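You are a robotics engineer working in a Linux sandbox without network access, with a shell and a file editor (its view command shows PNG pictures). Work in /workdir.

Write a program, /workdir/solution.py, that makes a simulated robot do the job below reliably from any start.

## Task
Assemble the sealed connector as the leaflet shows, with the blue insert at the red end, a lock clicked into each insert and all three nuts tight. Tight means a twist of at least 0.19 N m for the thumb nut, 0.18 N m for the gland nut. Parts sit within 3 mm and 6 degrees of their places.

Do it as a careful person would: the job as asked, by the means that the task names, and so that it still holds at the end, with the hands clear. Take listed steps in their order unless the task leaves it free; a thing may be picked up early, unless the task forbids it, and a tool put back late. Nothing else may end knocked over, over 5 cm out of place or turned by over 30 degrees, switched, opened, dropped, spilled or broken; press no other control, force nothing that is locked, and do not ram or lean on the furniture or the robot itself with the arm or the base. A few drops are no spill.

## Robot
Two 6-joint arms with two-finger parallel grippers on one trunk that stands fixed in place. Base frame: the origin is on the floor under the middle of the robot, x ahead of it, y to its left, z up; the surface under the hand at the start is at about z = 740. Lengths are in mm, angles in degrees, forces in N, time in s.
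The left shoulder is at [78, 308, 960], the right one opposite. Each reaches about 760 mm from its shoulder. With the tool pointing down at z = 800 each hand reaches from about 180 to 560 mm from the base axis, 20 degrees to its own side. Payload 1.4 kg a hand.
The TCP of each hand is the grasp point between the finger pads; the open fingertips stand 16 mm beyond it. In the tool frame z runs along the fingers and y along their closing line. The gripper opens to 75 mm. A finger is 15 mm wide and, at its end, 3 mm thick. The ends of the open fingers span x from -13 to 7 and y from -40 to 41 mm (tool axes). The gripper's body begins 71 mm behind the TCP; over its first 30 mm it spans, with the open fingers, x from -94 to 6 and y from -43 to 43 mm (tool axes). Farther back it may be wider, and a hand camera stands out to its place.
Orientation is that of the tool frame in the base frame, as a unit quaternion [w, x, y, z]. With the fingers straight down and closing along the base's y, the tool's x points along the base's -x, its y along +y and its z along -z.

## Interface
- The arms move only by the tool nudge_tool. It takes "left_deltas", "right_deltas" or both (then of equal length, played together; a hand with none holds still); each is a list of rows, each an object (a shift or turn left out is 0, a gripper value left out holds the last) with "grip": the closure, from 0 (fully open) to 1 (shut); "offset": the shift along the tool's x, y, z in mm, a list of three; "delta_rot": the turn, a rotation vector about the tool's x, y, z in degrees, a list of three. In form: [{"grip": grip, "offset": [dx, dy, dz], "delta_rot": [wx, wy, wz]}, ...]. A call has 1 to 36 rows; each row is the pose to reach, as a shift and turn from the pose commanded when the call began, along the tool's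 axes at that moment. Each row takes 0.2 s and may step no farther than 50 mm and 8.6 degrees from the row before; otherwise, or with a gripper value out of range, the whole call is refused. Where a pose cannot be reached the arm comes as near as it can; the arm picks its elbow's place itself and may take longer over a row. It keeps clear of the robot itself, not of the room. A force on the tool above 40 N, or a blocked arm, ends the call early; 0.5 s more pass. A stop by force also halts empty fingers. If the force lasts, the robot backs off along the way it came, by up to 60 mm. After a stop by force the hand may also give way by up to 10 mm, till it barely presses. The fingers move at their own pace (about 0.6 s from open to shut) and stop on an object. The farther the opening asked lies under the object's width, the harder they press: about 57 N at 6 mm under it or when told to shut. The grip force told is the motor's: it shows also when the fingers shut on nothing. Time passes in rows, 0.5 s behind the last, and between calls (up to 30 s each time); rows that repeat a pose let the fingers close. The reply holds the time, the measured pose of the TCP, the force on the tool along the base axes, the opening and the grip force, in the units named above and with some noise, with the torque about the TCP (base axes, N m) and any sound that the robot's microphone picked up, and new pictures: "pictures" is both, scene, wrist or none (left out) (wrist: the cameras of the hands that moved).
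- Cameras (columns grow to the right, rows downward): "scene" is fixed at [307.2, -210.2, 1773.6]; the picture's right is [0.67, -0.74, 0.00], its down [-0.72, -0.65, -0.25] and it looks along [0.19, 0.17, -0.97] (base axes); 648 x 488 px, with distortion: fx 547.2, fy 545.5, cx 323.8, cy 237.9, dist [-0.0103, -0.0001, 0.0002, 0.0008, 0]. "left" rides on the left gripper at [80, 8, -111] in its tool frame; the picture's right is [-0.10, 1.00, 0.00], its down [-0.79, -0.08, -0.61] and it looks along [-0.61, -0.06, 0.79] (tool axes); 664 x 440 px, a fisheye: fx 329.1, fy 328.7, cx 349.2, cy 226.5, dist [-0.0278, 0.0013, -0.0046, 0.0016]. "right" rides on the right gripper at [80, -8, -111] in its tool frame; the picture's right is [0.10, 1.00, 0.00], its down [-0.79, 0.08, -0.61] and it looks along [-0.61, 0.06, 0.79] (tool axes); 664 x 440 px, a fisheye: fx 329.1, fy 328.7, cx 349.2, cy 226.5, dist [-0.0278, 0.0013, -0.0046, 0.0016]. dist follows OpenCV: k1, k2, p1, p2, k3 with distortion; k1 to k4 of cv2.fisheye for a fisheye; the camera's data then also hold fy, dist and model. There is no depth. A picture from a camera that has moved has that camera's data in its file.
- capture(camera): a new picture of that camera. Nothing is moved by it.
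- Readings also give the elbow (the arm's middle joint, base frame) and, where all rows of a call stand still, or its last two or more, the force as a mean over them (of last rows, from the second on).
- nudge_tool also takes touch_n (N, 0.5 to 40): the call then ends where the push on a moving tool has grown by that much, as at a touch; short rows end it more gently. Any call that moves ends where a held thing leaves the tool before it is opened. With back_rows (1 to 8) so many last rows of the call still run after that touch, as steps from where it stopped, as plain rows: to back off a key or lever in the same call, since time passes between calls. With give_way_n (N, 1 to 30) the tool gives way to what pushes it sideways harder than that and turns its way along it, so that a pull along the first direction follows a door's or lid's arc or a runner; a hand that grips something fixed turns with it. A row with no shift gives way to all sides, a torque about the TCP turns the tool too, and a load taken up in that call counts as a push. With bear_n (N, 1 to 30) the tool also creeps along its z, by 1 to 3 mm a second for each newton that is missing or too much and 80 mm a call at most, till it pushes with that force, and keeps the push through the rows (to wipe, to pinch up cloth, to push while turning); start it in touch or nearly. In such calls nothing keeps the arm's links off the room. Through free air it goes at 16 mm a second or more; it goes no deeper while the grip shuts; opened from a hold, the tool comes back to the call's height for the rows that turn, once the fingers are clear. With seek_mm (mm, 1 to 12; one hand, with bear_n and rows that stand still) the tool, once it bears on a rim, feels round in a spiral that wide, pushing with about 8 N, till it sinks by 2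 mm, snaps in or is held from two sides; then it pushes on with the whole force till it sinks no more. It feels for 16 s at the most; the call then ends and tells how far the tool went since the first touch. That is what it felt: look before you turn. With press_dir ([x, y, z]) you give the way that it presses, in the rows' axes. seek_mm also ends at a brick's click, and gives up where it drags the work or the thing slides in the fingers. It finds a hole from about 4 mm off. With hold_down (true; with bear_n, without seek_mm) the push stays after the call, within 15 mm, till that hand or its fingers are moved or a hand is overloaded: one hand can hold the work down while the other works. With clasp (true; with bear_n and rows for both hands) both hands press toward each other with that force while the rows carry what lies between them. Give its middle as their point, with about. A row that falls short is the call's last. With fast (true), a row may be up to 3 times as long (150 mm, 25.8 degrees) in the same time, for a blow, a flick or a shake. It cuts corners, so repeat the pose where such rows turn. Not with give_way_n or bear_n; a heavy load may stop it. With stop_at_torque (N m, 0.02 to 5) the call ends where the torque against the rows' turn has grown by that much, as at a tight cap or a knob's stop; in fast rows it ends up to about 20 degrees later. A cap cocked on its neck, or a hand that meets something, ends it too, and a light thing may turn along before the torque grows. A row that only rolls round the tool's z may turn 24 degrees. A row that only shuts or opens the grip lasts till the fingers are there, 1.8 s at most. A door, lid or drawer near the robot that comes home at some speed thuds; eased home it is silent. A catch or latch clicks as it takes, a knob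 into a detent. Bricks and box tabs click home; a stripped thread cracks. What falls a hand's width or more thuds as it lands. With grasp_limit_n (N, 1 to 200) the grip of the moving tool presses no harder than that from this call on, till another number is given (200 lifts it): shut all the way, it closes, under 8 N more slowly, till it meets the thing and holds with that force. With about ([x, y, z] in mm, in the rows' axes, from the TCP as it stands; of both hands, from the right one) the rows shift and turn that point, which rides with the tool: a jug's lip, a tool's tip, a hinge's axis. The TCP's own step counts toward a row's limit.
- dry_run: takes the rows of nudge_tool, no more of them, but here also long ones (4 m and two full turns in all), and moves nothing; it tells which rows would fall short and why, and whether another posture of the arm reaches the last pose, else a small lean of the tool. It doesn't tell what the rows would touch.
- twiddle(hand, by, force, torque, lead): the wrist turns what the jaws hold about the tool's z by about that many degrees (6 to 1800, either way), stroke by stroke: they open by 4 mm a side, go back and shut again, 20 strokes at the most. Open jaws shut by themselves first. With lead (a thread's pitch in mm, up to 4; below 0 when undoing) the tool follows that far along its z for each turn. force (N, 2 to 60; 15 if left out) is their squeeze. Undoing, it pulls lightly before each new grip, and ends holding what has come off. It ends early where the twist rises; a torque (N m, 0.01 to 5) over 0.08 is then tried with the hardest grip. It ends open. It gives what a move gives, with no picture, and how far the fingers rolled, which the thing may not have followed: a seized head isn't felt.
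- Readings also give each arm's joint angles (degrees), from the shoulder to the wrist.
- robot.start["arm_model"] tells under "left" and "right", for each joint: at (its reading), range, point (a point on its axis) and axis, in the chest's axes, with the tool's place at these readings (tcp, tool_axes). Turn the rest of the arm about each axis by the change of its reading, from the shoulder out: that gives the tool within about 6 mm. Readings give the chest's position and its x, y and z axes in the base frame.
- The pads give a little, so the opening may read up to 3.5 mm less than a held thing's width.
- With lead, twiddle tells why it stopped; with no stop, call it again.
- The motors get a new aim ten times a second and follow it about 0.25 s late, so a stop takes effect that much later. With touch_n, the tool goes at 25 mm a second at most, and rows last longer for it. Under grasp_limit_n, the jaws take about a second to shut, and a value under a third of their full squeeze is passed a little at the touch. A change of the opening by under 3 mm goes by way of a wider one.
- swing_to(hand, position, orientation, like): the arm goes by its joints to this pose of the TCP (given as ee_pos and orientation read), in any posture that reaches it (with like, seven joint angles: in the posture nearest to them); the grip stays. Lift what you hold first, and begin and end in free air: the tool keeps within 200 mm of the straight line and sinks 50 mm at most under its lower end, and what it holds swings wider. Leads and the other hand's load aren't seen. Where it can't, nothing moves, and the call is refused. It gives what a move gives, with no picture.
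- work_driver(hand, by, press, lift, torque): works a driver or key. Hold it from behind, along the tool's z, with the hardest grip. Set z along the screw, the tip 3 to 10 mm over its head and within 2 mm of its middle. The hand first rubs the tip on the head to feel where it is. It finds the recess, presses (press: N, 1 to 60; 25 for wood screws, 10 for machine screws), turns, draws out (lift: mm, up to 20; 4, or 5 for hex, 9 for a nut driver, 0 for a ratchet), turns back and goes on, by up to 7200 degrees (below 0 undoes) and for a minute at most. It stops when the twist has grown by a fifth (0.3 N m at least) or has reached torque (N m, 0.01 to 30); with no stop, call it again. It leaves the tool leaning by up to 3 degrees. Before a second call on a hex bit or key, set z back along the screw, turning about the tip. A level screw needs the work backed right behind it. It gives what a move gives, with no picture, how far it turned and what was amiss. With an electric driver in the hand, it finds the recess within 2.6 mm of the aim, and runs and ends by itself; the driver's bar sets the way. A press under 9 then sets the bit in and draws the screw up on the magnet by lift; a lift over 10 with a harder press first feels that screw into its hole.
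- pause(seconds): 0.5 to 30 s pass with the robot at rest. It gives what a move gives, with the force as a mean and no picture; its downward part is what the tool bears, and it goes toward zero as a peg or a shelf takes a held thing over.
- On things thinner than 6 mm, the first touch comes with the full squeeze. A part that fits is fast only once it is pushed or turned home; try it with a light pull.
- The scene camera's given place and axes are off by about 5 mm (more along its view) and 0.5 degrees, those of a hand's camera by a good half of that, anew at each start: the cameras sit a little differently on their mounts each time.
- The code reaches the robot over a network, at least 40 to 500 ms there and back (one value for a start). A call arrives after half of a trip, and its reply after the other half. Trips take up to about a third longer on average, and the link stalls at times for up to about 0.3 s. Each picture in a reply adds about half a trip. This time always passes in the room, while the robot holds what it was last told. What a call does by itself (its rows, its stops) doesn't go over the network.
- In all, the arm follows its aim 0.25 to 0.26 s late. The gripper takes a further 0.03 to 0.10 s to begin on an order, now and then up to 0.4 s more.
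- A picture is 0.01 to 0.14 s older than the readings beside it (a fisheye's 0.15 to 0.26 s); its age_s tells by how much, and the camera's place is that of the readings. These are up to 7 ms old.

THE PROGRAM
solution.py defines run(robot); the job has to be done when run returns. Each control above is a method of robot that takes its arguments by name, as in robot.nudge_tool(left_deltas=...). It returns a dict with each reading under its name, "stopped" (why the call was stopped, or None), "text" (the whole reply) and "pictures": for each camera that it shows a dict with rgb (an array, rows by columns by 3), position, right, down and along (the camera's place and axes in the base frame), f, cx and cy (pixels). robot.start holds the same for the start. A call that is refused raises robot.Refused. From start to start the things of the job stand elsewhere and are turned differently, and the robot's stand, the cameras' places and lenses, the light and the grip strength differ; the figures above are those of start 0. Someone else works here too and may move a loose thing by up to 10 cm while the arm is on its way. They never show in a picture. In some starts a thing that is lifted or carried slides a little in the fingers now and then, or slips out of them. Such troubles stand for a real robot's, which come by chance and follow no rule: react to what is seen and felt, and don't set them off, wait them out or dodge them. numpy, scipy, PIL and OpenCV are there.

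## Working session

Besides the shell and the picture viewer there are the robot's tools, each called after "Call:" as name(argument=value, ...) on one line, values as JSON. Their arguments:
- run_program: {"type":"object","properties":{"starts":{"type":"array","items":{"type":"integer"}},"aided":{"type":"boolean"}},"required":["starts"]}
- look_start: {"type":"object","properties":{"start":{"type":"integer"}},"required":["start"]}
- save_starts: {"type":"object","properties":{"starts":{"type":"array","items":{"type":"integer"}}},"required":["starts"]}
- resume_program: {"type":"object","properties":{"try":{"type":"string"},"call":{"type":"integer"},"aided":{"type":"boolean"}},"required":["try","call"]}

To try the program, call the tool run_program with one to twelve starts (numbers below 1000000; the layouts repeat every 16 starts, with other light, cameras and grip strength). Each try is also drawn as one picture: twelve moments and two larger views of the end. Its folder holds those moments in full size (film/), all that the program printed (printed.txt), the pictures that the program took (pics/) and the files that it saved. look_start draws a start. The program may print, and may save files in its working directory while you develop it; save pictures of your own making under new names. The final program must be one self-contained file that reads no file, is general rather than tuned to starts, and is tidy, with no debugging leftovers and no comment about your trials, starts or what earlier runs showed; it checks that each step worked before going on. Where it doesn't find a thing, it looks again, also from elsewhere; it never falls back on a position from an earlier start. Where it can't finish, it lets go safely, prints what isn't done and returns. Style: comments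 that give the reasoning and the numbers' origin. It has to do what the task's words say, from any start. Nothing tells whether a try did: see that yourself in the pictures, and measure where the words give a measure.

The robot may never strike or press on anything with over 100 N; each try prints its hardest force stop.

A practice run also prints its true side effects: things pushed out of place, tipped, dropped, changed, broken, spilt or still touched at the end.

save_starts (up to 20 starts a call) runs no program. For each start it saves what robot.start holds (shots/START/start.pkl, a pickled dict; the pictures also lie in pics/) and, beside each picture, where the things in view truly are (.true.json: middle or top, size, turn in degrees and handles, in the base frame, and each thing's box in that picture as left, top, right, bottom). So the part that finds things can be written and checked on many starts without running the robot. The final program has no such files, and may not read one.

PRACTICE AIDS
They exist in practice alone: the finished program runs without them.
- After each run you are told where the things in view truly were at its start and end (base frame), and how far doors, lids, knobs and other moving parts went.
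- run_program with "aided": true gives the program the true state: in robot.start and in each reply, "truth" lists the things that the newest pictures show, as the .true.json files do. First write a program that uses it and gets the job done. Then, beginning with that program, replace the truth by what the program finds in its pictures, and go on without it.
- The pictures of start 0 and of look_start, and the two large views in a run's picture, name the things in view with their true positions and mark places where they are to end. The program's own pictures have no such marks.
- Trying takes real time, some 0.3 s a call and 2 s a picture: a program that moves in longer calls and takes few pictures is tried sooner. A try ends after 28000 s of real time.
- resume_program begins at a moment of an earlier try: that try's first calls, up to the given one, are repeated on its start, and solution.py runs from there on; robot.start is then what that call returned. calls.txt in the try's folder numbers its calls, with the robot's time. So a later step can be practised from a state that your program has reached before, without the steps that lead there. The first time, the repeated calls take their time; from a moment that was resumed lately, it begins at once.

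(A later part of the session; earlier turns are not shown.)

```bash
cd /workdir; cat src/g_find.py
```

```text
# ---------------------------------------------------------------- finding
# The table within the arms' reach, as a grid of cells.
CORNER, CELL, CELLS = np.array([130.0, -560.0]), 2.0, (330, 560)
GROUND = np.dstack([*(np.indices(CELLS) * CELL + CORNER[:, None, None]), np.full(CELLS, TABLE)])
SURE = 0.55   # the merit that parts reach and look-alikes don't


class Part:
    def __init__(self, kind, pose):
        self.kind, self.pose = kind, pose

    @property
    def shape(self):
        return self.kind.shape.at(self.pose)

    @property
    def middle(self):
        return apply(self.pose, self.kind.middle)


def together(parts):
    return sum((part.shape.body() for part in parts), Shape())


def table_colour(views):
    """Most of what lies between the two arms and within their reach is bare table."""
    points = GROUND[85:235:5, 155:405:5].reshape(-1, 3)
    return np.median(np.vstack([lookup(view.image, view.project(points))[view.shows(points)]
                                for view in views]), 0)


def stain(views, tint, height, others):
    """For each cell, the share of the pictures that show that tint at that height over it."""
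    total, weight = np.zeros(CELLS), np.full(CELLS, 1e-9)
    for view in views:
        image = np.where(view.blind | view.cover(others, 2), np.nan, view.coloured(tint))
        values = lookup(image.astype(np.float32), view.project(GROUND + [0, 0, height]))
        near = np.isfinite(values) / np.square(GROUND - view.eye).sum(2)
        total, weight = total + near * np.nan_to_num(values), weight + near
    return (total / weight).astype(np.float32)


def table_top(views):
    """The cells of the table: the hull round the largest stretch of its colour."""
    bare = cv2.erode((stain(views, BARE, 0, Shape()) > 0.5).astype(np.uint8), disc(3))
    outlines = cv2.findContours(bare, cv2.RETR_EXTERNAL, cv2.CHAIN_APPROX_SIMPLE)[0]
    top = np.zeros(CELLS, np.uint8)
    for outline in sorted(outlines, key=cv2.contourArea)[-1:]:
        cv2.fillConvexPoly(top, cv2.convexHull(outline), 1)
    return top


def patches(plan, top, shape, count):
    """The poses on the table at which a shape's footprint best matches the patches of a plan."""
    reach = math.ceil(np.abs(shape.corners[:, :2]).max() * 1.2 / CELL) + 5
    best, yaws = np.zeros(CELLS, np.float32), np.zeros(CELLS)
    for yaw in range(0, 180, 5 if reach > 30 else 30):
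        tread = np.zeros((2 * reach + 1,) * 2, np.uint8)
        for _, corners in shape.at(turn(0, 0, yaw)).solids:
            outline = ((corners[:, 1::-1] / CELL + reach) * 16).astype(np.int32)
            cv2.fillConvexPoly(tread, cv2.convexHull(outline), 1, shift=4)
        border = cv2.dilate(tread, disc(4)) - tread
        match = top * cv2.filter2D(plan, -1, tread / tread.sum() - 0.8 * border / border.sum())
        best, yaws = np.maximum(best, match), np.where(match > best, yaw, yaws)
    poses = []
    while len(poses) < count and best.max() > 0.15:
        i, j = np.unravel_index(best.argmax(), CELLS)
        poses.append(on_table(*GROUND[i, j, :2], yaws[i, j]))
        cv2.circle(best, (int(j), int(i)), 2 * reach // 3, 0, -1)
    return poses


def overlap(view, kind, pose, others):
    """How well a part at that pose fills the patch of its colour there, from 0 to 1."""
    shape, seen = kind.shape.at(pose), ~(view.blind | view.cover(others, 2))
    inside, colour = view.cover(shape), view.coloured(kind.tint)
    border = view.cover(shape, 6) & ~view.cover(shape, 2)
    return (colour[inside & seen].sum() / max((inside & seen).sum(), 1)
            - colour[border & seen].sum() / max((border & seen).sum(), 1))


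def examine(view, kind, guess, others, doubt=3.0, turned=False):
    """The best fit of a part near guess, and its merit. turned: the guess at its heading is poor."""
    large, lopsided = kind.size.max() > 60, 45 < lean(guess) < 135 or kind.tint is MIXED
    tilt = 6 if kind.perch and large else doubt / 4   # the gasket may lie aslant on its holder
    yaw = 0.1 if kind.turns == ROUND else 45 if turned and not large else 3 + 2 * turned
    slide = doubt * (1 + 1.5 * (large and turned))
    spread = [slide, slide, doubt + kind.perch / 2 * turned, tilt, tilt, yaw]
    middle = shift(*apply(guess, kind.middle))
    starts = [middle @ turn(0, 0, flip) @ inv(middle) @ guess for flip in (0, 180)[:1 + (turned and lopsided)]]
    fits = [locate(view, kind.shape, start, spread, others=others) for start in starts]
    return max(((fit.score * min(1, 0.4 + overlap(view, kind, fit.pose, others)), fit.pose) for fit in fits),
               key=lambda pair: pair[0])


def triangulate(kind, trials):
    """One pose from several (merit, pose, view): each is good to 1.5 mm across its ray, 8 along it."""
    trials = sorted(trials, key=lambda trial: -trial[0])
    pose, weights, pull = trials[0][1], np.zeros((3, 3)), np.zeros(3)
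    for merit, other, view in trials:
        middle = apply(other, kind.middle)
        ray = (middle - view.eye) / norm(middle - view.eye)
        if merit > trials[0][0] - 0.25 and norm(middle - apply(pose, kind.middle)) < 15:
            weight = np.eye(3) / 1.5 ** 2 - np.outer(ray, ray) * (1 / 1.5 ** 2 - 1 / 8 ** 2)
            weights, pull = weights + weight, pull + weight @ middle
    return shift(*np.linalg.solve(weights, pull) - apply(pose, kind.middle)) @ pose


def clearest(views, shape, others):
    """The pictures that show most of a shape, the one that shows it largest first."""
    corners = shape.corners
    points = np.vstack([corners, (corners + corners.mean(0)) / 2])
    shares = [view.shows(points, others).mean() for view in views]
    worth = [share ** 3 / norm(view.eye - corners.mean(0)) for share, view in zip(shares, views)]
    return [views[i] for i in np.argsort(worth)[::-1] if shares[i] > 0.6]


def search(views, kind, others, count=1, doubt=3.0):
    """(merit, part) for each likely part of a kind, best first: patches of its colour, then their edges."""
    found, top = [], table_top(views)
    for rest in kind.rests:
        rest = raised(rest, kind.perch / 2 * (lean(rest) == 0))
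        shape = kind.shape.at(rest)
        plan = stain(views, kind.tint, 0.6 * shape.corners[:, 2].max(), others)
        for guess in patches(plan, top, shape, count + 4):
            if any(merit > 0.75 and norm(part.middle[:2] - guess[:2, 3]) < 20 for merit, part in found):
                continue
            trials = [(*examine(view, kind, guess @ rest, others, doubt, turned=True), view)
                      for view in clearest(views, shape.at(guess), others)[:3]]
            if trials:
                merit = np.mean(sorted(trial[0] for trial in trials)[-2:]) - 0.05 * (lean(rest) > 0)
                found.append((merit, Part(kind, triangulate(kind, trials))))
            if sum(merit > 0.8 for merit, _ in apart(found)) >= count:
                return apart(found)
        if sum(merit > 0.7 for merit, _ in apart(found)) >= count:
            break
    return apart(found)


def apart(found):
    """Of finds that share a place, the best."""
    kept = []
    for merit, part in sorted(found, key=lambda pair: -pair[0]):
        if all(norm(part.middle - other.middle) > 18 for _, other in kept):
            kept.append((merit, part))
    return kept


def carve(views, others):
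    """How high unknown things stand over each cell: all space but that through which bare table shows."""
    ground = GROUND[::2, ::2]
    levels = np.arange(2, 60, 4)
    free = np.zeros(levels.shape + ground.shape[:2], bool)
    seen = free.copy()
    for view in views:
        bare = view.coloured(BARE) > 0
        known = view.blind | view.cover(others, 7)
        marks = np.dstack([cv2.erode((bare & ~view.blind).astype(np.uint8), disc(2)), ~bare & ~known])
        for i, level in enumerate(levels):
            found = lookup(marks, view.project(ground + [0, 0, level])) > 0
            free[i] |= found[..., 0]
            seen[i] |= found[..., 1]
    height = 4.0 * np.cumprod(seen & ~free, 0).sum(0)
    height = cv2.morphologyEx(height.astype(np.float32), cv2.MORPH_OPEN, np.ones((2, 2)))
    return np.kron(height, np.ones((2, 2), np.float32))


def face_red_end(shell, views):
    """The shell's edges are the same either way round; its red end is to be the one at -x."""
    def redness(pose):
        end = apply(pose, [(-82, y, 2) for y in range(-24, 25, 4)])
        return sum(lookup(cv2.dilate(view.coloured(RED), disc(2)), view.project(end))[view.shows(end)].sum()
                   for view in views)
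    shell.pose = max(shell.pose, shell.pose @ turn(0, 0, 180), key=redness)


def glimpses(views):
    """Before calibration pictures disagree by centimetres, so each is searched for the shell alone."""
    return [(*pair, view) for view in views for pair in search([view], SHELL, Shape(), doubt=6)[:1]]


def take_stock(arms, views):
    """The shell and the loose parts. The shell calibrates the arms; each further part refines that."""
    found = sorted((glimpse for glimpse in glimpses(views) if glimpse[0] > SURE), key=lambda g: -g[0])
    found = [glimpse for glimpse in found if gap(glimpse[1].pose, found[0][1].pose)[0] < 70]
    if len(found) < 3:
        raise Setback("the shell was not found")
    shell = Part(SHELL, on_table(*found[0][1].pose[:2, 3], heading(found[0][1].pose)))
    sightings, parts = [], []
    for _, part, view in found:
        pose = part.pose @ turn(0, 0, 180 * (gap(part.pose, shell.pose)[1] > 90))
        sightings.append(Sighting(view, shell, Fit([view], SHELL.shape, pose, [5, 5, 5, 3, 3, 3])))
    calibrate(arms, sightings)
    for kind in [HOOD] + INSERTS + [GLAND_NUT, GASKET, THUMB_NUT, LOCK]:   # the plainest first
        count, others = sum(k is kind for k, _ in STEPS), together([shell] + parts)
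        new = search(views, kind, others, count)
        log('FOUND', kind.name, [(round(m, 2), *p.pose[:3, 3].round().tolist(), round(lean(p.pose))) for m, p in new[:count + 1]])  # DBG
        new = [part for merit, part in new[:count] if merit > SURE]
        for part in new:
            for view in clearest(views, part.shape, others)[:6 * (lean(part.pose) < 4 and not kind.perch)]:
                fit = locate(view, kind.shape, part.pose, [3, 3, 3, 0.7, 0.7, 1.5], others=others)
                sightings += [Sighting(view, part, fit)] * (fit.score > 0.65)
        parts += new
        calibrate(arms, sightings, 3)
    face_red_end(shell, views)
    return shell, parts
```

```bash
cd /workdir; cat src/h_plan.py src/i_look.py
```

```text
# ---------------------------------------------------------------- planning
FINGER_SKIN = {side: np.vstack([shape.corners, Shape(shape.solids[:1]).skin(4),
                                Shape(shape.solids[1:]).skin(10)]) for side, shape in FINGER.items()}
PALM_SKIN = (PALM + CAMERA).skin(12)
HOVER = 45.0   # from this far above a grip the camera sees the whole part past the fingers
STEEP = -0.49   # the tool leans by 60 degrees at most, or the camera would meet the table


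def hand_skin(opening):
    return np.vstack([skin + [0, side * opening / 2, 0] for side, skin in FINGER_SKIN.items()] + [PALM_SKIN])


def cells(points):
    index = ((points[..., :2] - CORNER) / CELL).round().astype(int)
    return tuple(np.moveaxis(np.clip(index, 0, np.array(CELLS) - 1), -1, 0))


def heights(shape):
    height = np.zeros(CELLS, np.float32)
    for _, corners in shape.solids:
        layer = np.zeros_like(height)
        outline = ((corners[:, :2] - CORNER)[:, ::-1] * 16 / CELL).astype(np.int32)
        cv2.fillConvexPoly(layer, cv2.convexHull(outline), float(corners[:, 2].max() - TABLE), shift=4)
        height = np.maximum(height, layer)
    return height


def room(blocked):
    """For each cell, the distance to the nearest blocked one."""
    return cv2.distanceTransform((~blocked).astype(np.uint8), cv2.DIST_L2, 5) * CELL


class Relief:
    """How high things stand over the table. Nothing overhangs, so whatever is clear of the relief
    can also be reached from straight above."""

    MARGINS, WEIGHTS = (2, 4, 8, 14), np.array([2.0, 0.4, 0.08, 0.02])

    def __init__(self, height):
        self.grown = np.stack([cv2.dilate(height, disc(int(margin / CELL))) for margin in self.MARGINS], -1)

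    def depth(self, points, headroom=0.0):
        """How deep the points dip into the relief when that is widened by each of the margins."""
        top = self.grown[cells(points)]
        return np.maximum((top > 0) * (top + headroom + TABLE - points[:, 2:]), 0).max(0)

    def crowding(self, points):
        return np.minimum(self.depth(points), 12) @ self.WEIGHTS


class Grip:
    """A way to hold a part: the tool's pose in the part's frame."""

    def __init__(self, pose, width, pitch, rank):
        self.pose, self.width, self.pitch, self.rank = pose, width, pitch, rank
        self.opening = min(FULL_OPENING, width + 14)   # 7 mm a side: twice what a close look errs by
        self.skin = hand_skin(self.opening)


def grips(part):
    """The ways to take a part as it lies: from above, with the closing line about level."""
    kind, tips = part.kind, FINGER[1].corners
    for rank, (yaw, width, pad) in enumerate(kind.holds):
        for flip, pitch in itertools.product((0, 180), range(-180, 180, 5)):
            G = shift(*pad) @ frame(downward(yaw + flip, pitch)) @ shift(*-PAD)
            T = part.pose @ G
            if T[2, 2] > STEEP or abs(T[2, 1]) > 0.4:
                continue
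            if abs(pitch) <= 60:
                G = raised(G, max(0, kind.floor - apply(G, tips)[:, 2].min()))
            T = part.pose @ G
            G = inv(part.pose) @ raised(T, max(0, TABLE + 0.7 - apply(T, tips)[:, 2].min()))
            if kind.shape.distance(apply(G, PALM_SKIN)).min() > 4:
                yield Grip(G, width, pitch, rank / len(kind.holds) * (kind.turns != ROUND))


def strain(arm, T, lift):
    """What it costs an arm to come down to T from lift above it; infinite where it can't."""
    slack = arm.slack(T) if T[2, 2] <= STEEP else 0
    slack = min(slack, arm.slack(raised(T, lift))) if slack >= 4 else 0
    if slack < 4 or apply(T, CAMERA.corners)[:, 2].min() < TABLE + 8:
        return math.inf
    return 25 / slack + ((180 - lean(T)) / 30) ** 2


Move = collections.namedtuple("Move", "cost arm grip goal")


def cheapest(picks, goals, surcharge):
    """The best pairing of a pick (cost, arm, grip) with one of that arm's goals (cost, pose).

    Both come cheapest first, so that most pairs need no look.
    """
    best = Move(math.inf, None, None, None)
    for cost, arm, grip in picks:
        for extra, goal in goals[arm]:
            if cost + extra >= best.cost:
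                break
            total = cost + extra + strain(arm, goal @ grip.pose, 70)
            if total < best.cost:
                best = min(best, Move(total + surcharge(grip, goal), arm, grip, goal), key=lambda m: m.cost)
    return best


# ---------------------------------------------------------------- looking round
SIGHT = np.array([-0.33, 0.0, 0.94])   # in the tool frame: the middle of what the fingers leave in view


class Bench:
    """What is known of the table and the things on it, and the looking that keeps it known."""

    def __init__(self, robot):
        self.arms = [Arm(robot, side) for side in ("left", "right")]
        self.shell, self.parts, self.hold = None, [], None
        self.clutter = np.zeros(CELLS, np.float32)
        self.bounds, self.main, self.parked = None, None, set()
        self.failed, self.chance = [], np.random.default_rng(0)

    def things(self, *but):
        held = self.hold and self.hold.part
        return [part for part in [self.shell] + self.parts if part not in (None, held, *but)]

    def relief(self, *but):
        return Relief(np.maximum(heights(together(self.things(*but))), self.clutter))

    def load(self, arm):
        """What the hand holds, in its own frame."""
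        hold = self.hold
        return hold.part.kind.shape.at(hold.pose) if hold and hold.arm is arm else Shape()

    def travel(self, arm, T, **options):
        for other in set(self.arms) - {arm}:
            self.park(other)
        self.parked.discard(arm)
        self.fly(arm, T, **options)

    def park(self, arm):
        """Beside the robot, out of the other arm's way."""
        if arm not in self.parked:
            self.fly(arm, frame(downward(0), (270, -430 * arm.sign, 985)))
            self.parked.add(arm)

    def fly(self, arm, T, **options):
        """Up, across and down. Lifts fall some 6 mm short and loads sag, hence the wide headroom."""
        points = hand_skin(max(arm.opening, options.get("opening", 0)))
        points, relief = np.vstack([points, self.load(arm).skin(10)]), self.relief()

        def over(P, height):
            P = raised(P, max(0, TABLE + height - apply(P, points)[:, 2].min()))
            for _ in range(40):   # high up the arm does not reach as far
                if arm.slack(P) < 2:
                    P = shift(*(arm.base - P[:3, 3]) * [0.01, 0.01, 0]) @ P
            return P

        for height in (35, 55, 80, 115):
            A, B = over(arm.pose, height), over(T, height)
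            way = np.vstack([apply(P, points) for P in arm.arc(A, B, 15)])
            if not relief.depth(way, 28).any() and way[:, 2].min() > TABLE + 20:
                break
        arm.aim = arm.reading
        if not arm.follow(arm.arc(arm.pose, A, 25) + [A] + arm.arc(A, B) + [B] + arm.arc(B, T, 25), **options):
            raise Setback(f"the {arm.side} arm was stopped on its way")

    def look(self, arm, point, distance=290, yaw=0, least_pitch=-10):
        """A list with a picture of a point, from as steeply above as the arm can; empty if it can't."""
        bearing = math.degrees(math.atan2(*(point - arm.base)[1::-1]))
        for pitch in range(least_pitch, 50, 5):
            R = rot(0, 0, bearing) @ rot(0, -pitch, 0) @ downward(yaw)
            T = frame(R, point - R @ (arm.mount[:3, 3] + distance * SIGHT))
            T = raised(T, max(0, TABLE + 125 - apply(T, hand_skin(FULL_OPENING))[:, 2].min()))
            if arm.slack(T) > 10:
                load = self.load(arm)
                self.travel(arm, T, look=True, **{} if load.solids else {"opening": FULL_OPENING})
                view = arm.picture()
                view.load = load
                view.place()
                return [view]
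        return []

    def sweep(self, arm, distance=290):
        """Pictures of the arm's half of the table, never twice from quite the same places."""
        spots = np.array([(340, 240), (340, 50), (470, 40), (470, 240), (610, 220), (610, 40)])
        return [view for x, y in spots + self.chance.uniform(-20, 20, spots.shape)
                for view in self.look(arm, np.array([x, -y * arm.sign, TABLE]), distance)]

    def circle(self, arm, point):
        """Pictures of a point in postures that differ enough to tell the arm's errors apart."""
        return [view for yaw, pitch in ((-75, -10), (0, -10), (0, 35), (75, -10))
                for view in self.look(arm, point, 230, yaw, pitch)]

    def survey(self):
        """Calibrate the arms and find everything."""
        self.shell, self.parts, views = None, [], []
        for arm in self.arms:
            own = self.sweep(arm)
            find_mount(arm, own)
            arm.table_colour = table_colour(own)
            views += own
        guess = max(glimpses(views), key=lambda glimpse: glimpse[0], default=None)
        if guess:
            views += [view for arm in self.arms[::-1] for view in self.circle(arm, guess[1].pose[:3, 3])]
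        self.shell, self.parts = take_stock(self.arms, views)
        self.clutter = carve(views, together(self.things()))
        corners = together(self.things()).corners[:, :2]
        self.bounds = ConvexHull(corners).equations   # between the parts there is surely table
        # The arm on the side of the hood and nuts does the fitting.
        late = [part.middle for part in self.parts if part.kind in dict(COVERS + NUTS)]
        self.main = min(self.arms, key=lambda arm: sum(norm(place - arm.base) for place in late))

    def hunt(self, kind, near=None, *but):
        """Look for a part that is not where it was or was never seen: round about, then everywhere."""
        def rounds():
            if near is not None:
                arm = min(self.arms, key=lambda arm: norm(near - arm.base) - 120 * (arm not in self.parked))
                spot = np.r_[near[:2], TABLE]
                yield self.look(arm, spot, 250, -40) + self.look(arm, spot, 250, 40), SURE + 0.1
                yield self.look(arm, spot, 330) + self.look(arm, spot, 200, 0, 30), SURE + 0.1
            for distance in (290, 230):
                yield [view for arm in self.arms for view in self.sweep(arm, distance)], SURE

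        views = []
        for more, enough in rounds():
            views += more
            found = search(views, kind, together(self.things(*but))) if views else []
            log('HUNT', kind.name, [(round(m, 2), *p.pose[:3, 3].round().tolist(), round(lean(p.pose))) for m, p in found[:3]])  # DBG
            if found and found[0][0] > enough:
                part = found[0][1]
                if kind.name == SHELL.name:
                    face_red_end(part, views)
                self.clutter[room(heights(part.shape) > 0) < 6] = 0
                return part
        raise Setback(f"no {kind.name} was found")

    def find_again(self, part):
        try:
            part.pose = self.hunt(part.kind, part.middle, part).pose
        except Setback:
            self.parts = [other for other in self.parts if other is not part]
            raise
```

```bash
cd /workdir; cat src/j_carry.py src/z_dbg.py
```

```text
# ---------------------------------------------------------------- picking and placing
# With the tool upright an arm reaches 470 mm from its first axis; some of that is kept in hand.
NEAREST, HANDY, FARTHEST = 280.0, 420.0, 450.0
GANGWAY = 10.0   # least room round a part that is set down


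class Hold:
    """A part in a hand; pose is the part's in the tool frame."""

    def __init__(self, arm, part, grip, pose):
        self.arm, self.part, self.grip, self.pose = arm, part, grip, pose

    def tool(self, place):
        return place @ inv(self.pose)

    @property
    def place(self):
        return self.arm.pose @ self.pose

    @property
    def firm(self):
        return abs(self.arm.opening - self.grip.width + 1.5) < 3.5   # the pads give by up to 3.5 mm


class Carrier(Bench):
    """Moves parts about the table."""

    def radius(self, points, arm=None):
        return np.linalg.norm(points[..., :2] - (arm or self.main).base[:2], axis=-1)

    def picks(self, part):
        """All the ways to take a part, as (cost, arm, grip), cheapest first."""
        relief, picks = self.relief(part), []
        for grip in grips(part):
            T = part.pose @ grip.pose
            cost = grip.rank + relief.crowding(apply(T, grip.skin))
            cost += 6 * sum(np.less(gap(T, failed), (15, 25)).all() for failed in self.failed)
            picks += [(cost + strain(arm, T, HOVER), arm, grip) for arm in self.arms]
        return sorted((pick for pick in picks if pick[0] < math.inf), key=lambda pick: pick[0])

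    def sites(self, part, keep_clear=()):
        """For each arm, where it might set a part down in easy reach of the main arm, as (cost, pose).

        The shell may claim the place of loose parts, at the cost of moving them aside first.
        """
        fixed = (self.clutter > 0) | ((GROUND[..., :2] @ self.bounds[:, :2].T + self.bounds[:, 2]).max(2) > 35)
        others = self.things(part) + list(keep_clear)
        if part is self.shell:
            anchors = [(x, 0, 0) for x in STUDS]
            rooms = [(5 + other.kind.size.max() / 10, room(heights(other.shape) > 0)) for other in others]
        else:
            anchors, rooms = [(0, 0, 0)], []
            fixed |= heights(together(others)) > 0
        rooms.append((math.inf, room(fixed)))
        spots = GROUND[::5, ::5][rooms[-1][1][::5, ::5] > GANGWAY]
        rests = [(0, np.eye(4))]
        if lean(part.pose) > 45:   # one that can't be stood up at once is laid with its top toward the arm
            rests += [(20, side @ turn(0, 0, yaw)) for side in part.kind.sides for yaw in (0, 180)]
        goals = {arm: [] for arm in self.arms}
        for (handicap, rest), yaw in itertools.product(rests, ROUND):
            T = turn(0, 0, yaw) @ rest
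            tread = cells(spots[:, None] + np.unique(apply(T, part.kind.tread) // 5 * [5, 5, 0] + 2.5, axis=0))
            radii = self.radius(spots[:, None] + apply(T, anchors))
            cost = handicap + (np.maximum(0, np.maximum(radii - HANDY, NEAREST - radii) / 12) ** 2).sum(1)
            cost += 4 * (spots - self.main.base)[:, :2] @ T[:2, 2] / self.radius(spots)
            for price, free in rooms:
                clear = free[tread].min(1)
                cost += np.where(clear < GANGWAY, price, np.maximum(0, 30 - clear) / 8)
            for arm in self.arms:
                total = cost + (np.maximum(0, self.radius(spots, arm) - FARTHEST) / 40) ** 2
                goals[arm] += [(total[i], shift(*spots[i]) @ T) for i in np.argsort(total)[:20]]
        return {arm: sorted(goals[arm], key=lambda goal: goal[0]) for arm in self.arms}

    def staging(self, part, picks, keep_clear=()):
        relief = self.relief(part)
        return cheapest(picks[:80], self.sites(part, keep_clear),
                        lambda grip, goal: relief.crowding(apply(goal @ grip.pose, grip.skin)))

    def pick(self, part, move):
        """Take a part. Returns False, the part's place brought up to date, if it lay elsewhere."""
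        if move.cost == math.inf:
            raise Setback(f"neither hand can move the {part.kind.name}")
        arm, grip = move.arm, move.grip
        log('PICK', part.kind.name, arm.side, 'cost', round(move.cost, 1), 'pitch', grip.pitch, 'w', grip.width, 'at', part.pose[:3, 3].round(), round(lean(part.pose)), 'to', move.goal[:3, 3].round(), round(heading(move.goal)))  # DBG
        self.travel(arm, raised(part.pose @ grip.pose, HOVER), opening=grip.opening, look=True)
        before = part.pose
        if not self.confirm(part, arm.picture()) or np.greater(gap(before, part.pose), (10, 10)).any():
            return False
        T = part.pose @ grip.pose
        if apply(T, grip.skin)[:, 2].min() < TABLE + 2:   # for a flat part the tips feel for the table
            T = raised(T, -2)
        self.failed.append(T)
        down = arm.line(raised(T, 24)) and arm.line(raised(T, 6), pace=9) and arm.line(T, pace=3, rest=1)
        miss = untwist(inv(T) @ arm.pose)
        hold = Hold(arm, part, grip, shift(-miss[0], 0, -miss[2]) @ inv(grip.pose))
        if down and norm(miss[:3]) < 5:
            arm.stay(1, opening=0)
            arm.stay(2)
        if not hold.firm:
            arm.stay(1, opening=grip.opening)
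            arm.line(raised(arm.pose, HOVER))
            raise Setback(f"the fingers did not close on the {part.kind.name}")
        self.failed.pop()
        self.hold = hold
        arm.line(raised(arm.pose, 30), pace=10, look=True)
        self.watch(arm.picture())
        return True

    def confirm(self, part, view):
        """Whether a close picture shows the part about where it was; if not, it is hunted for."""
        merit, pose = examine(view, part.kind, part.pose, together(self.things(part)))
        log('CONFIRM', part.kind.name, round(merit, 2), untwist(inv(part.pose) @ pose).round(1), truth(view, part))  # DBG
        if merit > SURE:
            part.pose = pose
        else:
            self.find_again(part)
        return merit > SURE

    def watch(self, view):
        """Measure how the held part sits in the fingers: it may have slid, or be gone."""
        hold = self.hold
        fit = locate(view, hold.part.kind.shape, view.hand @ hold.pose, [2.5, 1, 2.5, 1, 4, 1], view.hand[:3, :3])
        log('HAND', round(fit.score, 2), fit.seen, (apply(inv(view.hand) @ fit.pose, fit.pivot) - apply(hold.pose, fit.pivot)).round(1), rotvec(inv(view.hand) @ fit.pose @ inv(hold.pose)).round(1), hold.arm.opening)  # DBG
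        if not hold.firm or fit.score < 0.4:
            raise Setback(f"the {hold.part.kind.name} has slipped")
        hold.pose = inv(view.hand) @ fit.pose

    def put(self, goal):
        hold, arm = self.hold, self.hold.arm
        self.travel(arm, hold.tool(raised(goal, 28)), look=True)
        self.watch(arm.picture())
        arm.line(hold.tool(raised(goal, 10)), pace=9)
        arm.line(hold.tool(raised(goal, 5)), pace=3)
        # The table's height is known to some 2 mm; the soft joints take up the rest.
        arm.follow([hold.tool(raised(goal, z)) for z in (3, 1.5, 0, -1.5, -3, -4, -4)])
        hold.part.pose = shift(*(hold.place - goal)[:2, 3], 0) @ goal
        log('PUT', untwist(inv(goal) @ hold.place).round(1), arm.force.round(1))  # DBG
        self.confirm(hold.part, self.release(HOVER))

    def release(self, lift):
        """Take the push off first, or the hand would spring forward as it opens. Returns a picture."""
        arm, grip = self.hold.arm, self.hold.grip
        arm.follow([arm.pose] * 2)
        arm.stay(1, opening=grip.opening)
        self.hold = None
        arm.line(raised(arm.pose, lift), pace=12, look=True)
        return arm.picture()

    def stage(self, part, keep_clear=()):
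        move = self.staging(part, self.picks(part), keep_clear)
        if self.pick(part, move):
            self.put(move.goal)

    def bring_shell(self):
        """The shell goes where the main arm can work on it with the tool upright."""
        for _ in range(10):
            radii = self.radius(apply(self.shell.pose, [(x, 0, 0) for x in STUDS]))
            if NEAREST - 40 < radii.min() and radii.max() < FARTHEST:
                return
            move = self.staging(self.shell, self.picks(self.shell))
            if move.cost < math.inf:
                site = Part(SHELL, move.goal)
                free = room(heights(site.shape) > 0)
                in_the_way = [part for part in self.parts
                              if free[heights(part.shape) > 0].min() < GANGWAY - 2 * CELL]
                if in_the_way:
                    self.stage(in_the_way[0], [site])
                    continue
            if self.pick(self.shell, move):
                self.put(move.goal)
        raise Setback("the shell could not be brought into reach")

    def free_hand(self):
        """After a setback: set down what is still held, or find what was dropped."""
        hold = self.hold
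        if hold and not hold.firm:
            self.hold, hold.part.pose = None, hold.place
            self.find_again(hold.part)
        elif hold:
            move = self.staging(hold.part, [(0, hold.arm, hold.grip)])
            if move.cost == math.inf:
                raise Setback(f"there is no place for the {hold.part.kind.name}")
            self.put(move.goal)
import pickle, time, traceback, os
_out = open('out.txt', 'w') if not os.environ.get('OFFLINE') else None
_t0 = time.time(); _views = []; _calls = [0]
np.set_printoptions(suppress=True, linewidth=200)
def log(*a):
    print(f'[{_calls[0]}]', *a, file=_out, flush=True)
_plain = ('_ee_pos', '_orientation', '_wrist_force', '_ft_torque', '_grip_width', '_gripper_force', '_joint angles', '_elbow', 'chest ', 'time_s', 'mean force', 'joints allow')
def extra(r):
    return ' | '.join(l[:330] for l in r['text'].split('\n') if not any(k in l.split(':')[0] for k in _plain))
def keep(view, arm):
    d = dict(view.data); d['rgb'] = cv2.imencode('.png', d['rgb'])[1]
    log('view', len(_views))
    _views.append(1)
    with open('views.pkl', 'ab') as f:
        pickle.dump(dict(data=d, side=arm.side, reading=arm.reading, opening=arm.opening, errors=arm.errors.copy(), mount=arm.mount.copy(), truth=arm.robot.truth, call=_calls[0]), f)
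class Spy:
    def __init__(s, r):
        s.r = r; s.start = r.start; s.Refused = r.Refused; s.truth = r.start.get('truth')
        pickle.dump(r.start, open('start.pkl', 'wb'))
    def __getattr__(s, n):
        def f(**k):
            _calls[0] += 1
            r = getattr(s.r, n)(**k)
            s.truth = r.get('truth', s.truth)
            return r
        return f

def truth(view, part):
    T = [t for t in view.arm.robot.truth or [] if part.kind.name.split()[0] in t['name'] and (part.kind.name != 'gasket' or t['name'] == 'gasket')]
    if not T: return ''
    t = min(T, key=lambda t: norm(np.array(t['centre']) - part.middle))
    return f"TRUE {t['centre']} yaw {t['yaw']} tilt {t['tilt']} foot {t['foot_top_z'][0]}"
```

```bash
cd /workdir; cat src/k_job.py
```

```text
# ---------------------------------------------------------------- fitting
# The arms are good to about 1 mm, but inserts and locks have 0.3 mm of play. So they go in as a
# person would put them in blind: one corner first, slid into the hole's corner, then set upright.
# half: half widths of the body; nose: length of the narrower tip; depth: how far it goes in;
# tilt and margin: lean, and distance from the walls at first, along x and y; dip: first depth.
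Entry = collections.namedtuple("Entry", "half nose depth tilt margin dip")
INSERT_ENTRY = Entry((9.42, 14.89), 2.6, 20.0, (16, 12), (2.0, 2.0), 4.0)
LOCK_ENTRY = Entry((2.42, 10.0), 2.0, 10.5, (18, 12), (1.6, 2.0), 2.5)
THREAD_START = {THUMB_NUT: 73.0, GLAND_NUT: 72.0}   # height of a nut's foot where its thread takes
STROKE = 168.0   # degrees of a stroke: the wrist rolls 236 in all, the rest is for tightening
TIGHT = 0.33   # N m as read: the 0.19 asked for, 0.05 of the wrist's friction, and twice the noise


def cornered(entry, side, beyond, z, lean_x=1.0, lean_y=1.0):
    """A plug's pose from its hole's rim, with its leading corner beyond the hole's by that much."""
    corner = np.multiply(side, entry.half)
    return (shift(*corner + np.multiply(side, beyond), z) @ turn(-side[1] * entry.tilt[1] * lean_y, 0, 0)
            @ turn(0, side[0] * entry.tilt[0] * lean_x, 0) @ shift(*-corner, -entry.nose))


def settle(arm, T, times=1, **options):
    """Friction leaves each joint short; coming to T always from the same side makes that repeat."""
    q, run_up = arm.joints(T)[0], np.array([1, -1, -1, 1, 1.2, 1.5])
    for left in range(times, 0, -1):
        arm.aim, start = arm.reading, arm.place_of(q + run_up)
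        arm.follow(arm.arc(arm.pose, start, 15) + [start, arm.place_of(q + run_up / 2), T, T],
                   **options if left == 1 else {})


def wiggle(arm, T, lap):
    """Two laps of a widening spiral round T. The arm is softest across its reach, so widest that way."""
    out = np.r_[T[:2, 3] - arm.base[:2], 0] / norm(T[:2, 3] - arm.base[:2])
    across, centre, poses = np.cross([0, 0, 1], out), T[:3, 3], []
    for u in 2 * lap + np.arange(1, 17) / 8:
        sway = out * (0.6 + 0.4 * u) * math.cos(math.tau * u) + across * (1 + u) * math.sin(math.tau * u)
        yaw = min(2, 0.6 * u) * math.sin(1.5 * math.tau * u)
        poses.append(shift(*centre + sway) @ turn(0, 0, yaw) @ shift(*-centre) @ T)
    arm.follow(poses + [T] * 2)


def bear(arm, T, force, sink=0.0, most=20.0):
    """Aim ever deeper under T till the hand pushes with that force or a lock clicks. Returns how deep."""
    arm.heard = ""
    while arm.force[2] < force and sink < most and not arm.heard:
        sink += 3
        if not arm.follow([raised(T, -sink)] * 2):
            break
    return sink


class Job(Carrier):
    def assemble(self):
        """Returns what is left undone."""
        tasks = [("find the parts", self.survey)]
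        for kind, seat in STEPS:
            tasks.append((f"fit the {kind.name}", functools.partial(self.fit, kind, seat)))
            if kind in THREAD_START:
                tasks.append((f"tighten the {kind.name}", functools.partial(self.screw, kind, seat)))
        while tasks and self.persist(*tasks[0]):
            del tasks[0]
        self.withdraw()
        return [name for name, _ in tasks]

    def persist(self, name, task):
        for attempt in range(6):
            try:
                if attempt and self.main:
                    self.recover()
                log('TASK', name, attempt)  # DBG
                task()
                return True
            except (Setback, self.arms[0].robot.Refused) as trouble:
                print(f"{name}: {trouble}")
                log('SETBACK', name, trouble)  # DBG
        return False

    def recover(self):
        if not (self.hold and self.hold.part is self.shell):
            for view in self.look(self.hold.arm if self.hold else self.main, self.shell.pose[:3, 3], 250):
                self.confirm(self.shell, view)
        self.free_hand()

    def withdraw(self):
        for step in [self.free_hand] + [functools.partial(self.park, arm) for arm in self.arms]:
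            try:
                step()
            except (Setback, self.arms[0].robot.Refused) as trouble:
                print(trouble)

    def fit(self, kind, seat):
        self.fetch(kind, seat)
        part = self.hold.part
        if kind in dict(PLUGS):
            self.plug(seat, LOCK_ENTRY if kind is LOCK else INSERT_ENTRY)
        else:
            self.thread(seat)
        clicked = bool(self.hold.arm.heard)
        part.pose = self.hold.place
        proud = self.inspect(self.release(90 if kind is GASKET else 35), kind, seat)
        if kind in dict(PLUGS) and (proud > 1.5 or kind is LOCK and not clicked):
            proud = self.press(kind, seat)
        if proud > THREAD_START.get(kind, seat[2, 3]) - seat[2, 3] + 2:
            part.pose = self.shell.pose @ raised(seat, proud)
            raise Setback(f"the {kind.name} stands {proud:.0f} mm too high")
        self.parts.remove(part)
        if kind not in THREAD_START:
            self.join(kind, seat)

    def join(self, kind, seat):
        whole = self.shell.kind = copy.copy(self.shell.kind)
        whole.shape, whole.tint, whole.holds = whole.shape + kind.shape.at(seat), MIXED, SHELL.holds[:3]

    def fetch(self, kind, seat):
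        """Take a part so that it can go to its seat; one that lies badly is first set down elsewhere."""
        for detours in range(10):
            if kind not in (HOOD, THUMB_NUT, GLAND_NUT):
                self.bring_shell()
            if not any(part.kind is kind for part in self.parts):
                self.parts.append(self.hunt(kind))
            choices = [(part, self.picks(part)) for part in self.parts if part.kind is kind]
            part, picks, move = min(((part, picks, self.fitting(kind, seat, picks)) for part, picks in choices),
                                    key=lambda choice: choice[2].cost)
            detour = self.staging(part, picks) if move.cost > 8 else move
            direct = move.cost <= detour.cost + 8 + 3 * detours
            if self.pick(part, move if direct else detour):
                if direct:
                    self.hold.pose = self.hold.pose @ turn(0, 0, heading(self.shell.pose) - heading(move.goal))
                    return
                self.put(detour.goal)
        raise Setback(f"no good grip on the {kind.name} was found")

    def fitting(self, kind, seat, picks):
        """The cheapest way straight to the seat. Plugs want an upright hand across their length."""
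        shell, plug = self.shell, kind in dict(PLUGS)

        def surcharge(grip, goal):
            points = apply(inv(shell.pose) @ goal @ grip.pose, np.vstack([hand_skin(grip.width + 2), grip.skin]))
            if shell.kind.shape.distance(points).min() < 0.3:
                return math.inf
            return (max(0, abs(grip.pitch) - (10 if plug else 25)) / 3) ** 2 + 40 * plug * grip.rank

        goals = [shell.pose @ seat @ turn(0, 0, yaw) for yaw in kind.turns]
        return cheapest(picks, {arm: [(4 * (arm is not self.main), goal) for goal in goals] for arm in self.arms},
                        surcharge)

    def see_shell(self, view, others):
        fit = locate(view, self.shell.kind.shape, self.shell.pose, [4, 4, 3, 0.7, 0.7, 2], others=others)
        log('SHELL', round(fit.score, 2), fit.seen, untwist(inv(self.shell.pose) @ fit.pose).round(1), self.shell.pose[:2, 3].round(), round(heading(self.shell.pose)))  # DBG
        if fit.score < 0.5:
            raise Setback("the shell is not where it was")
        self.shell.pose = fit.pose

    def measure(self):
        """Part and shell in one picture: the arm's errors drop out of the way from one to the other."""
        view = self.hold.arm.picture()
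        self.watch(view)
        self.see_shell(view, self.load(self.hold.arm).at(view.hand))

    def inspect(self, view, kind, seat, likely=0.0):
        """How far a part stands over its seat."""
        self.see_shell(view, kind.shape.at(self.shell.pose @ raised(seat, likely)))
        shell = self.shell
        fit = max((Fit([view], kind.shape, shell.pose @ raised(seat, height), [0.3, 0.3, 3, 0.7, 0.7, 0.5],
                       axes=shell.pose[:3, :3], others=shell.shape, windows=(3.5, 2.5, 2, 1.5))
                   for height in range(0, 18, 3)), key=lambda fit: fit.score)
        proud = (inv(shell.pose @ seat) @ fit.pose)[2, 3]
        log('INSPECT', kind.name, round(fit.score, 2), fit.seen, untwist(inv(shell.pose @ seat) @ fit.pose).round(1), truth(view, Part(kind, fit.pose)))  # DBG
        if fit.score < 0.45:
            raise Setback(f"the {kind.name} is not at its seat")
        return proud

    def plug(self, seat, entry):
        hold, arm, rim = self.hold, self.hold.arm, raised(seat, entry.depth)
        inside, dip = -np.array(entry.margin), entry.dip

        def tool(side, *how):
            return hold.tool(self.shell.pose @ rim @ cornered(entry, side, *how))

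        def awkward(side):
            T, body = tool(side, inside, -dip), hold.part.kind.shape.skin(4)
            points = np.vstack([hand_skin(arm.opening + 1), apply(hold.pose, body[body[:, 2] > 12])])
            toward = apply(inv(self.shell.pose), arm.base)[:2]
            return (strain(arm, T, 25) + 0.5 * (side @ toward) / norm(toward)
                    + 99 * (self.shell.shape.distance(apply(T, points)).min() < 1))

        sides = sorted(np.array([(1, 1), (1, -1), (-1, 1), (-1, -1)]), key=awkward)
        self.travel(arm, tool(sides[0], inside, 18))
        for side in sides[:1] * 2 + sides[:1 + (awkward(sides[1]) < 20)][::-1] * 2:
            arm.line(tool(side, inside, 14), look=True)
            self.measure()
            settle(arm, tool(side, inside, 5), look=True)
            self.measure()
            settle(arm, tool(side, inside, 4))
            # The aim goes 7 to 9 mm beyond the walls, which takes the 2 to 3 N that friction eats.
            arm.follow([tool(side, inside, z) for z in np.linspace(4, -dip, 5)[1:]]
                       + [tool(side, inside + (7 - inside) * min(1, i / 7), -dip) for i in range(1, 9)])
            arm.follow([tool(side, (9 - 2 * k, 7), k - dip - 1, k, 1) for k in (0.8, 0.6, 0.4, 0.2, 0, -0.12)])
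            arm.follow([tool(side, (7 + 2 * k, 9 - 2 * k), k - dip - 2, -0.1, k)
                        for k in (0.8, 0.6, 0.4, 0.2, 0, -0.15, -0.15)])
            x, y = (inv(self.shell.pose @ rim) @ hold.place)[:2, 3]   # the shell has slid along by this
            self.shell.pose = self.shell.pose @ shift(x, y, 0)
            T = tool(side, (0, 0), -dip - 3, 0, 0)
            arm.follow([tool(side, (2, 2), -dip - 2, 0, 0), T, T])
            log('ENTER', side, [round(awkward(s), 1) for s in sides], (inv(self.shell.pose @ rim) @ hold.place)[2, 3].round(1) + entry.nose, round(x, 1), round(y, 1), arm.force.round(1))  # DBG
            if (inv(self.shell.pose @ rim) @ hold.place)[2, 3] + entry.nose < -dip - 1:
                sink = max(0, entry.depth - entry.nose - dip - 7)
                arm.follow([raised(T, -z) for z in np.linspace(0, sink, 4)[1:]])
                bear(arm, T, 20, sink, sink + 20)
                log('PUSHED', (inv(self.shell.pose @ seat) @ hold.place)[2, 3].round(1), arm.force.round(1), arm.heard)  # DBG
                return
            arm.follow([tool(side, (0, 0), z, 0, 0) for z in (-3, 0, 4, 8, 12, 16)])
        raise Setback(f"the {hold.part.kind.name} does not go in")

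    def press(self, kind, seat):
        """Push a plug home with the shut fingertips."""
        arm, top = self.main, self.shell.pose @ raised(seat, kind.size[2] + 16)
        T = min((top @ frame(downward(yaw)) @ shift(-PAD[0], 0, 0) for yaw in (0, 180)),
                key=lambda T: strain(arm, T, 40))
        self.travel(arm, raised(T, 25), opening=0)
        arm.line(raised(T, 15), pace=5)
        bear(arm, raised(T, 15), 28, most=36)
        log('PRESSED', untwist(inv(T) @ arm.pose).round(1), arm.force.round(1), arm.heard)  # DBG
        arm.follow([raised(T, 5), raised(T, 15)])
        arm.line(raised(T, 30), opening=50, rest=2, look=True)
        return self.inspect(arm.picture(), kind, seat)

    def thread(self, seat):
        """Lower the held part over the studs or the hood's neck, with a wiggle wherever it catches."""
        hold, arm, kind = self.hold, self.hold.arm, self.hold.part.kind
        top = COVERS[1][1][2, 3] + HOOD.size[2] if kind is GLAND_NUT else STUD_TOP
        end = THREAD_START.get(kind, seat[2, 3]) - 3

        def tool(z, y=0):
            return hold.tool(self.shell.pose @ shift(seat[0, 3], y, z))

        if kind is HOOD:   # it hides the shell under it, so look from either side and take the mean
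            seen = []
            for y in (65, -65):
                if arm.slack(tool(top + 20, y)) > 2:
                    self.travel(arm, tool(top + 20, y), look=True)
                    self.measure()
                    seen.append(self.shell.pose)
            self.shell.pose = between(seen[0], seen[-1], 0.5)
            self.travel(arm, tool(top + 20))
            settle(arm, tool(top + 4))
        else:
            self.travel(arm, tool(top + 18), look=True)
            self.measure()
            settle(arm, tool(top + 4), look=True)
            self.measure()
        settle(arm, tool(top + 4))
        aim, lap = top + 4, 0
        while hold.firm:
            z = (inv(self.shell.pose) @ hold.place)[2, 3]
            log('DOWN', round(aim, 1), round(z, 1), arm.force.round(1), lap)  # DBG
            if z < aim + 2.3 or arm.force[2] < 2:
                if aim <= end:
                    return
                step = min(aim - end, 12 if end + 12 < aim < 58 else 3)   # the studs thicken at about 67
                aim, lap = aim - step, 0
                arm.follow([tool(aim + step / 2), tool(aim), tool(aim)])
            elif z < end + 5:
                return
            elif lap < 4:
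                aim = z - 3
                wiggle(arm, tool(aim), lap)
                lap += 1
            else:
                break
        arm.line(tool(top + 20), pace=8)
        raise Setback(f"the {kind.name} does not go down")

    def screw(self, kind, seat):
        """Turn a nut down stroke by stroke and tighten it.

        The hand bears on the nut meanwhile, so that the table's friction holds the connector still.
        """
        arm, opening = self.main, kind.size[0] + 14
        proud = THREAD_START[kind] - seat[2, 3]

        def upright(shell, yaw):
            return shell @ raised(seat, proud + kind.floor + 17) @ frame(downward(yaw))

        first = min(range(0, 360, 2), key=lambda yaw: abs(arm.joints(upright(self.shell.pose, yaw))[0][5] + 85))
        # What calibration leaves of the arm's errors changes with the roll, so look at three rolls.
        seen = []
        for share in (1, 0.5, 0):
            T = raised(upright(self.shell.pose, first - STROKE * share), 14)
            if seen:
                arm.aim = arm.reading
                arm.follow(arm.arc(arm.pose, T), look=True)
            else:
                self.travel(arm, T, opening=opening, look=True)
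            proud = self.inspect(arm.picture(), kind, seat, proud)
            seen.append(self.shell.pose @ seat)
        drift = np.polyfit((1, 0.5, 0), [untwist(inv(seen[-1]) @ pose) for pose in seen], 2)

        def tool(share):
            error = seat @ twist([share * share, share, 0] @ drift) @ inv(seat)
            return upright(self.shell.pose @ error, first - STROKE * share)

        def turned():
            angle = first - heading(inv(self.shell.pose) @ arm.pose @ frame(downward(0).T))
            return ((angle + 60) % 360 - 60) / STROKE

        arm.line(tool(0), pace=7)
        sink = 0.0
        for _ in range(26):
            arm.line(tool(0), opening=opening)
            arm.follow([tool(0)], opening=0)
            if abs(arm.opening - kind.size[0] + 1.5) > 3.5:
                arm.stay(1, opening=opening)
                raise Setback(f"the fingers did not close on the {kind.name}")
            sink = max(0, sink - 2)
            arm.follow([raised(tool(0), -sink * share) for share in (0.5, 1, 1)])
            sink = bear(arm, tool(0), 13, sink)
            rows = 36 if proud < 1.3 else 21   # slowly near the end, as a stop takes effect late
            free = arm.send([raised(tool(share), -sink - 0.5 * share) for share in np.arange(1, rows + 1) / rows],
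                            stop_at_torque=0.15)
            log('STROKE', round(proud, 1), sink, round(turned(), 2), arm.force.round(1), arm.torque, arm.opening, arm.heard)  # DBG
            tight = not free and self.tighten(tool, turned(), sink)
            share = turned()
            arm.follow([arm.pose, tool(share)])
            arm.follow([tool(share)], opening=opening)
            arm.send([tool(back) for back in np.linspace(share, 0, 12)[1:]] + [tool(0)], fast=True, look=True)
            proud = self.inspect(arm.picture(), kind, seat, proud)
            if tight and proud < 1.5:
                self.join(kind, seat)
                return
        raise Setback(f"the {kind.name} does not get tight")

    def tighten(self, tool, share, sink):
        """On in small steps, bearing down harder, till the twist reads tight twice running."""
        arm, twists = self.main, [0.0]
        arm.follow([raised(tool(share), -sink)] * 2)
        sink = bear(arm, tool(share), 23, sink, 24)
        for _ in range(30):
            share += (1.5 if twists[-1] > TIGHT - 0.08 else 3) / STROKE
            if arm.slack(tool(share)) < 1 or not arm.follow([raised(tool(share), -sink)] * 2):
                break
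            twists.append(arm.torque)
            if min(twists[-2:]) > TIGHT:
                break
        log('TIGHTEN', round(share, 2), arm.force.round(1), twists[1:], arm.heard)  # DBG
        return min(twists[-2:]) > TIGHT


def run(robot):
    robot = Spy(robot)  # DBG
    undone = Job(robot).assemble()
    print("Not done: " + "; ".join(undone) if undone else "The connector is assembled and its nuts are tight.")
    log('END', undone)  # DBG
```

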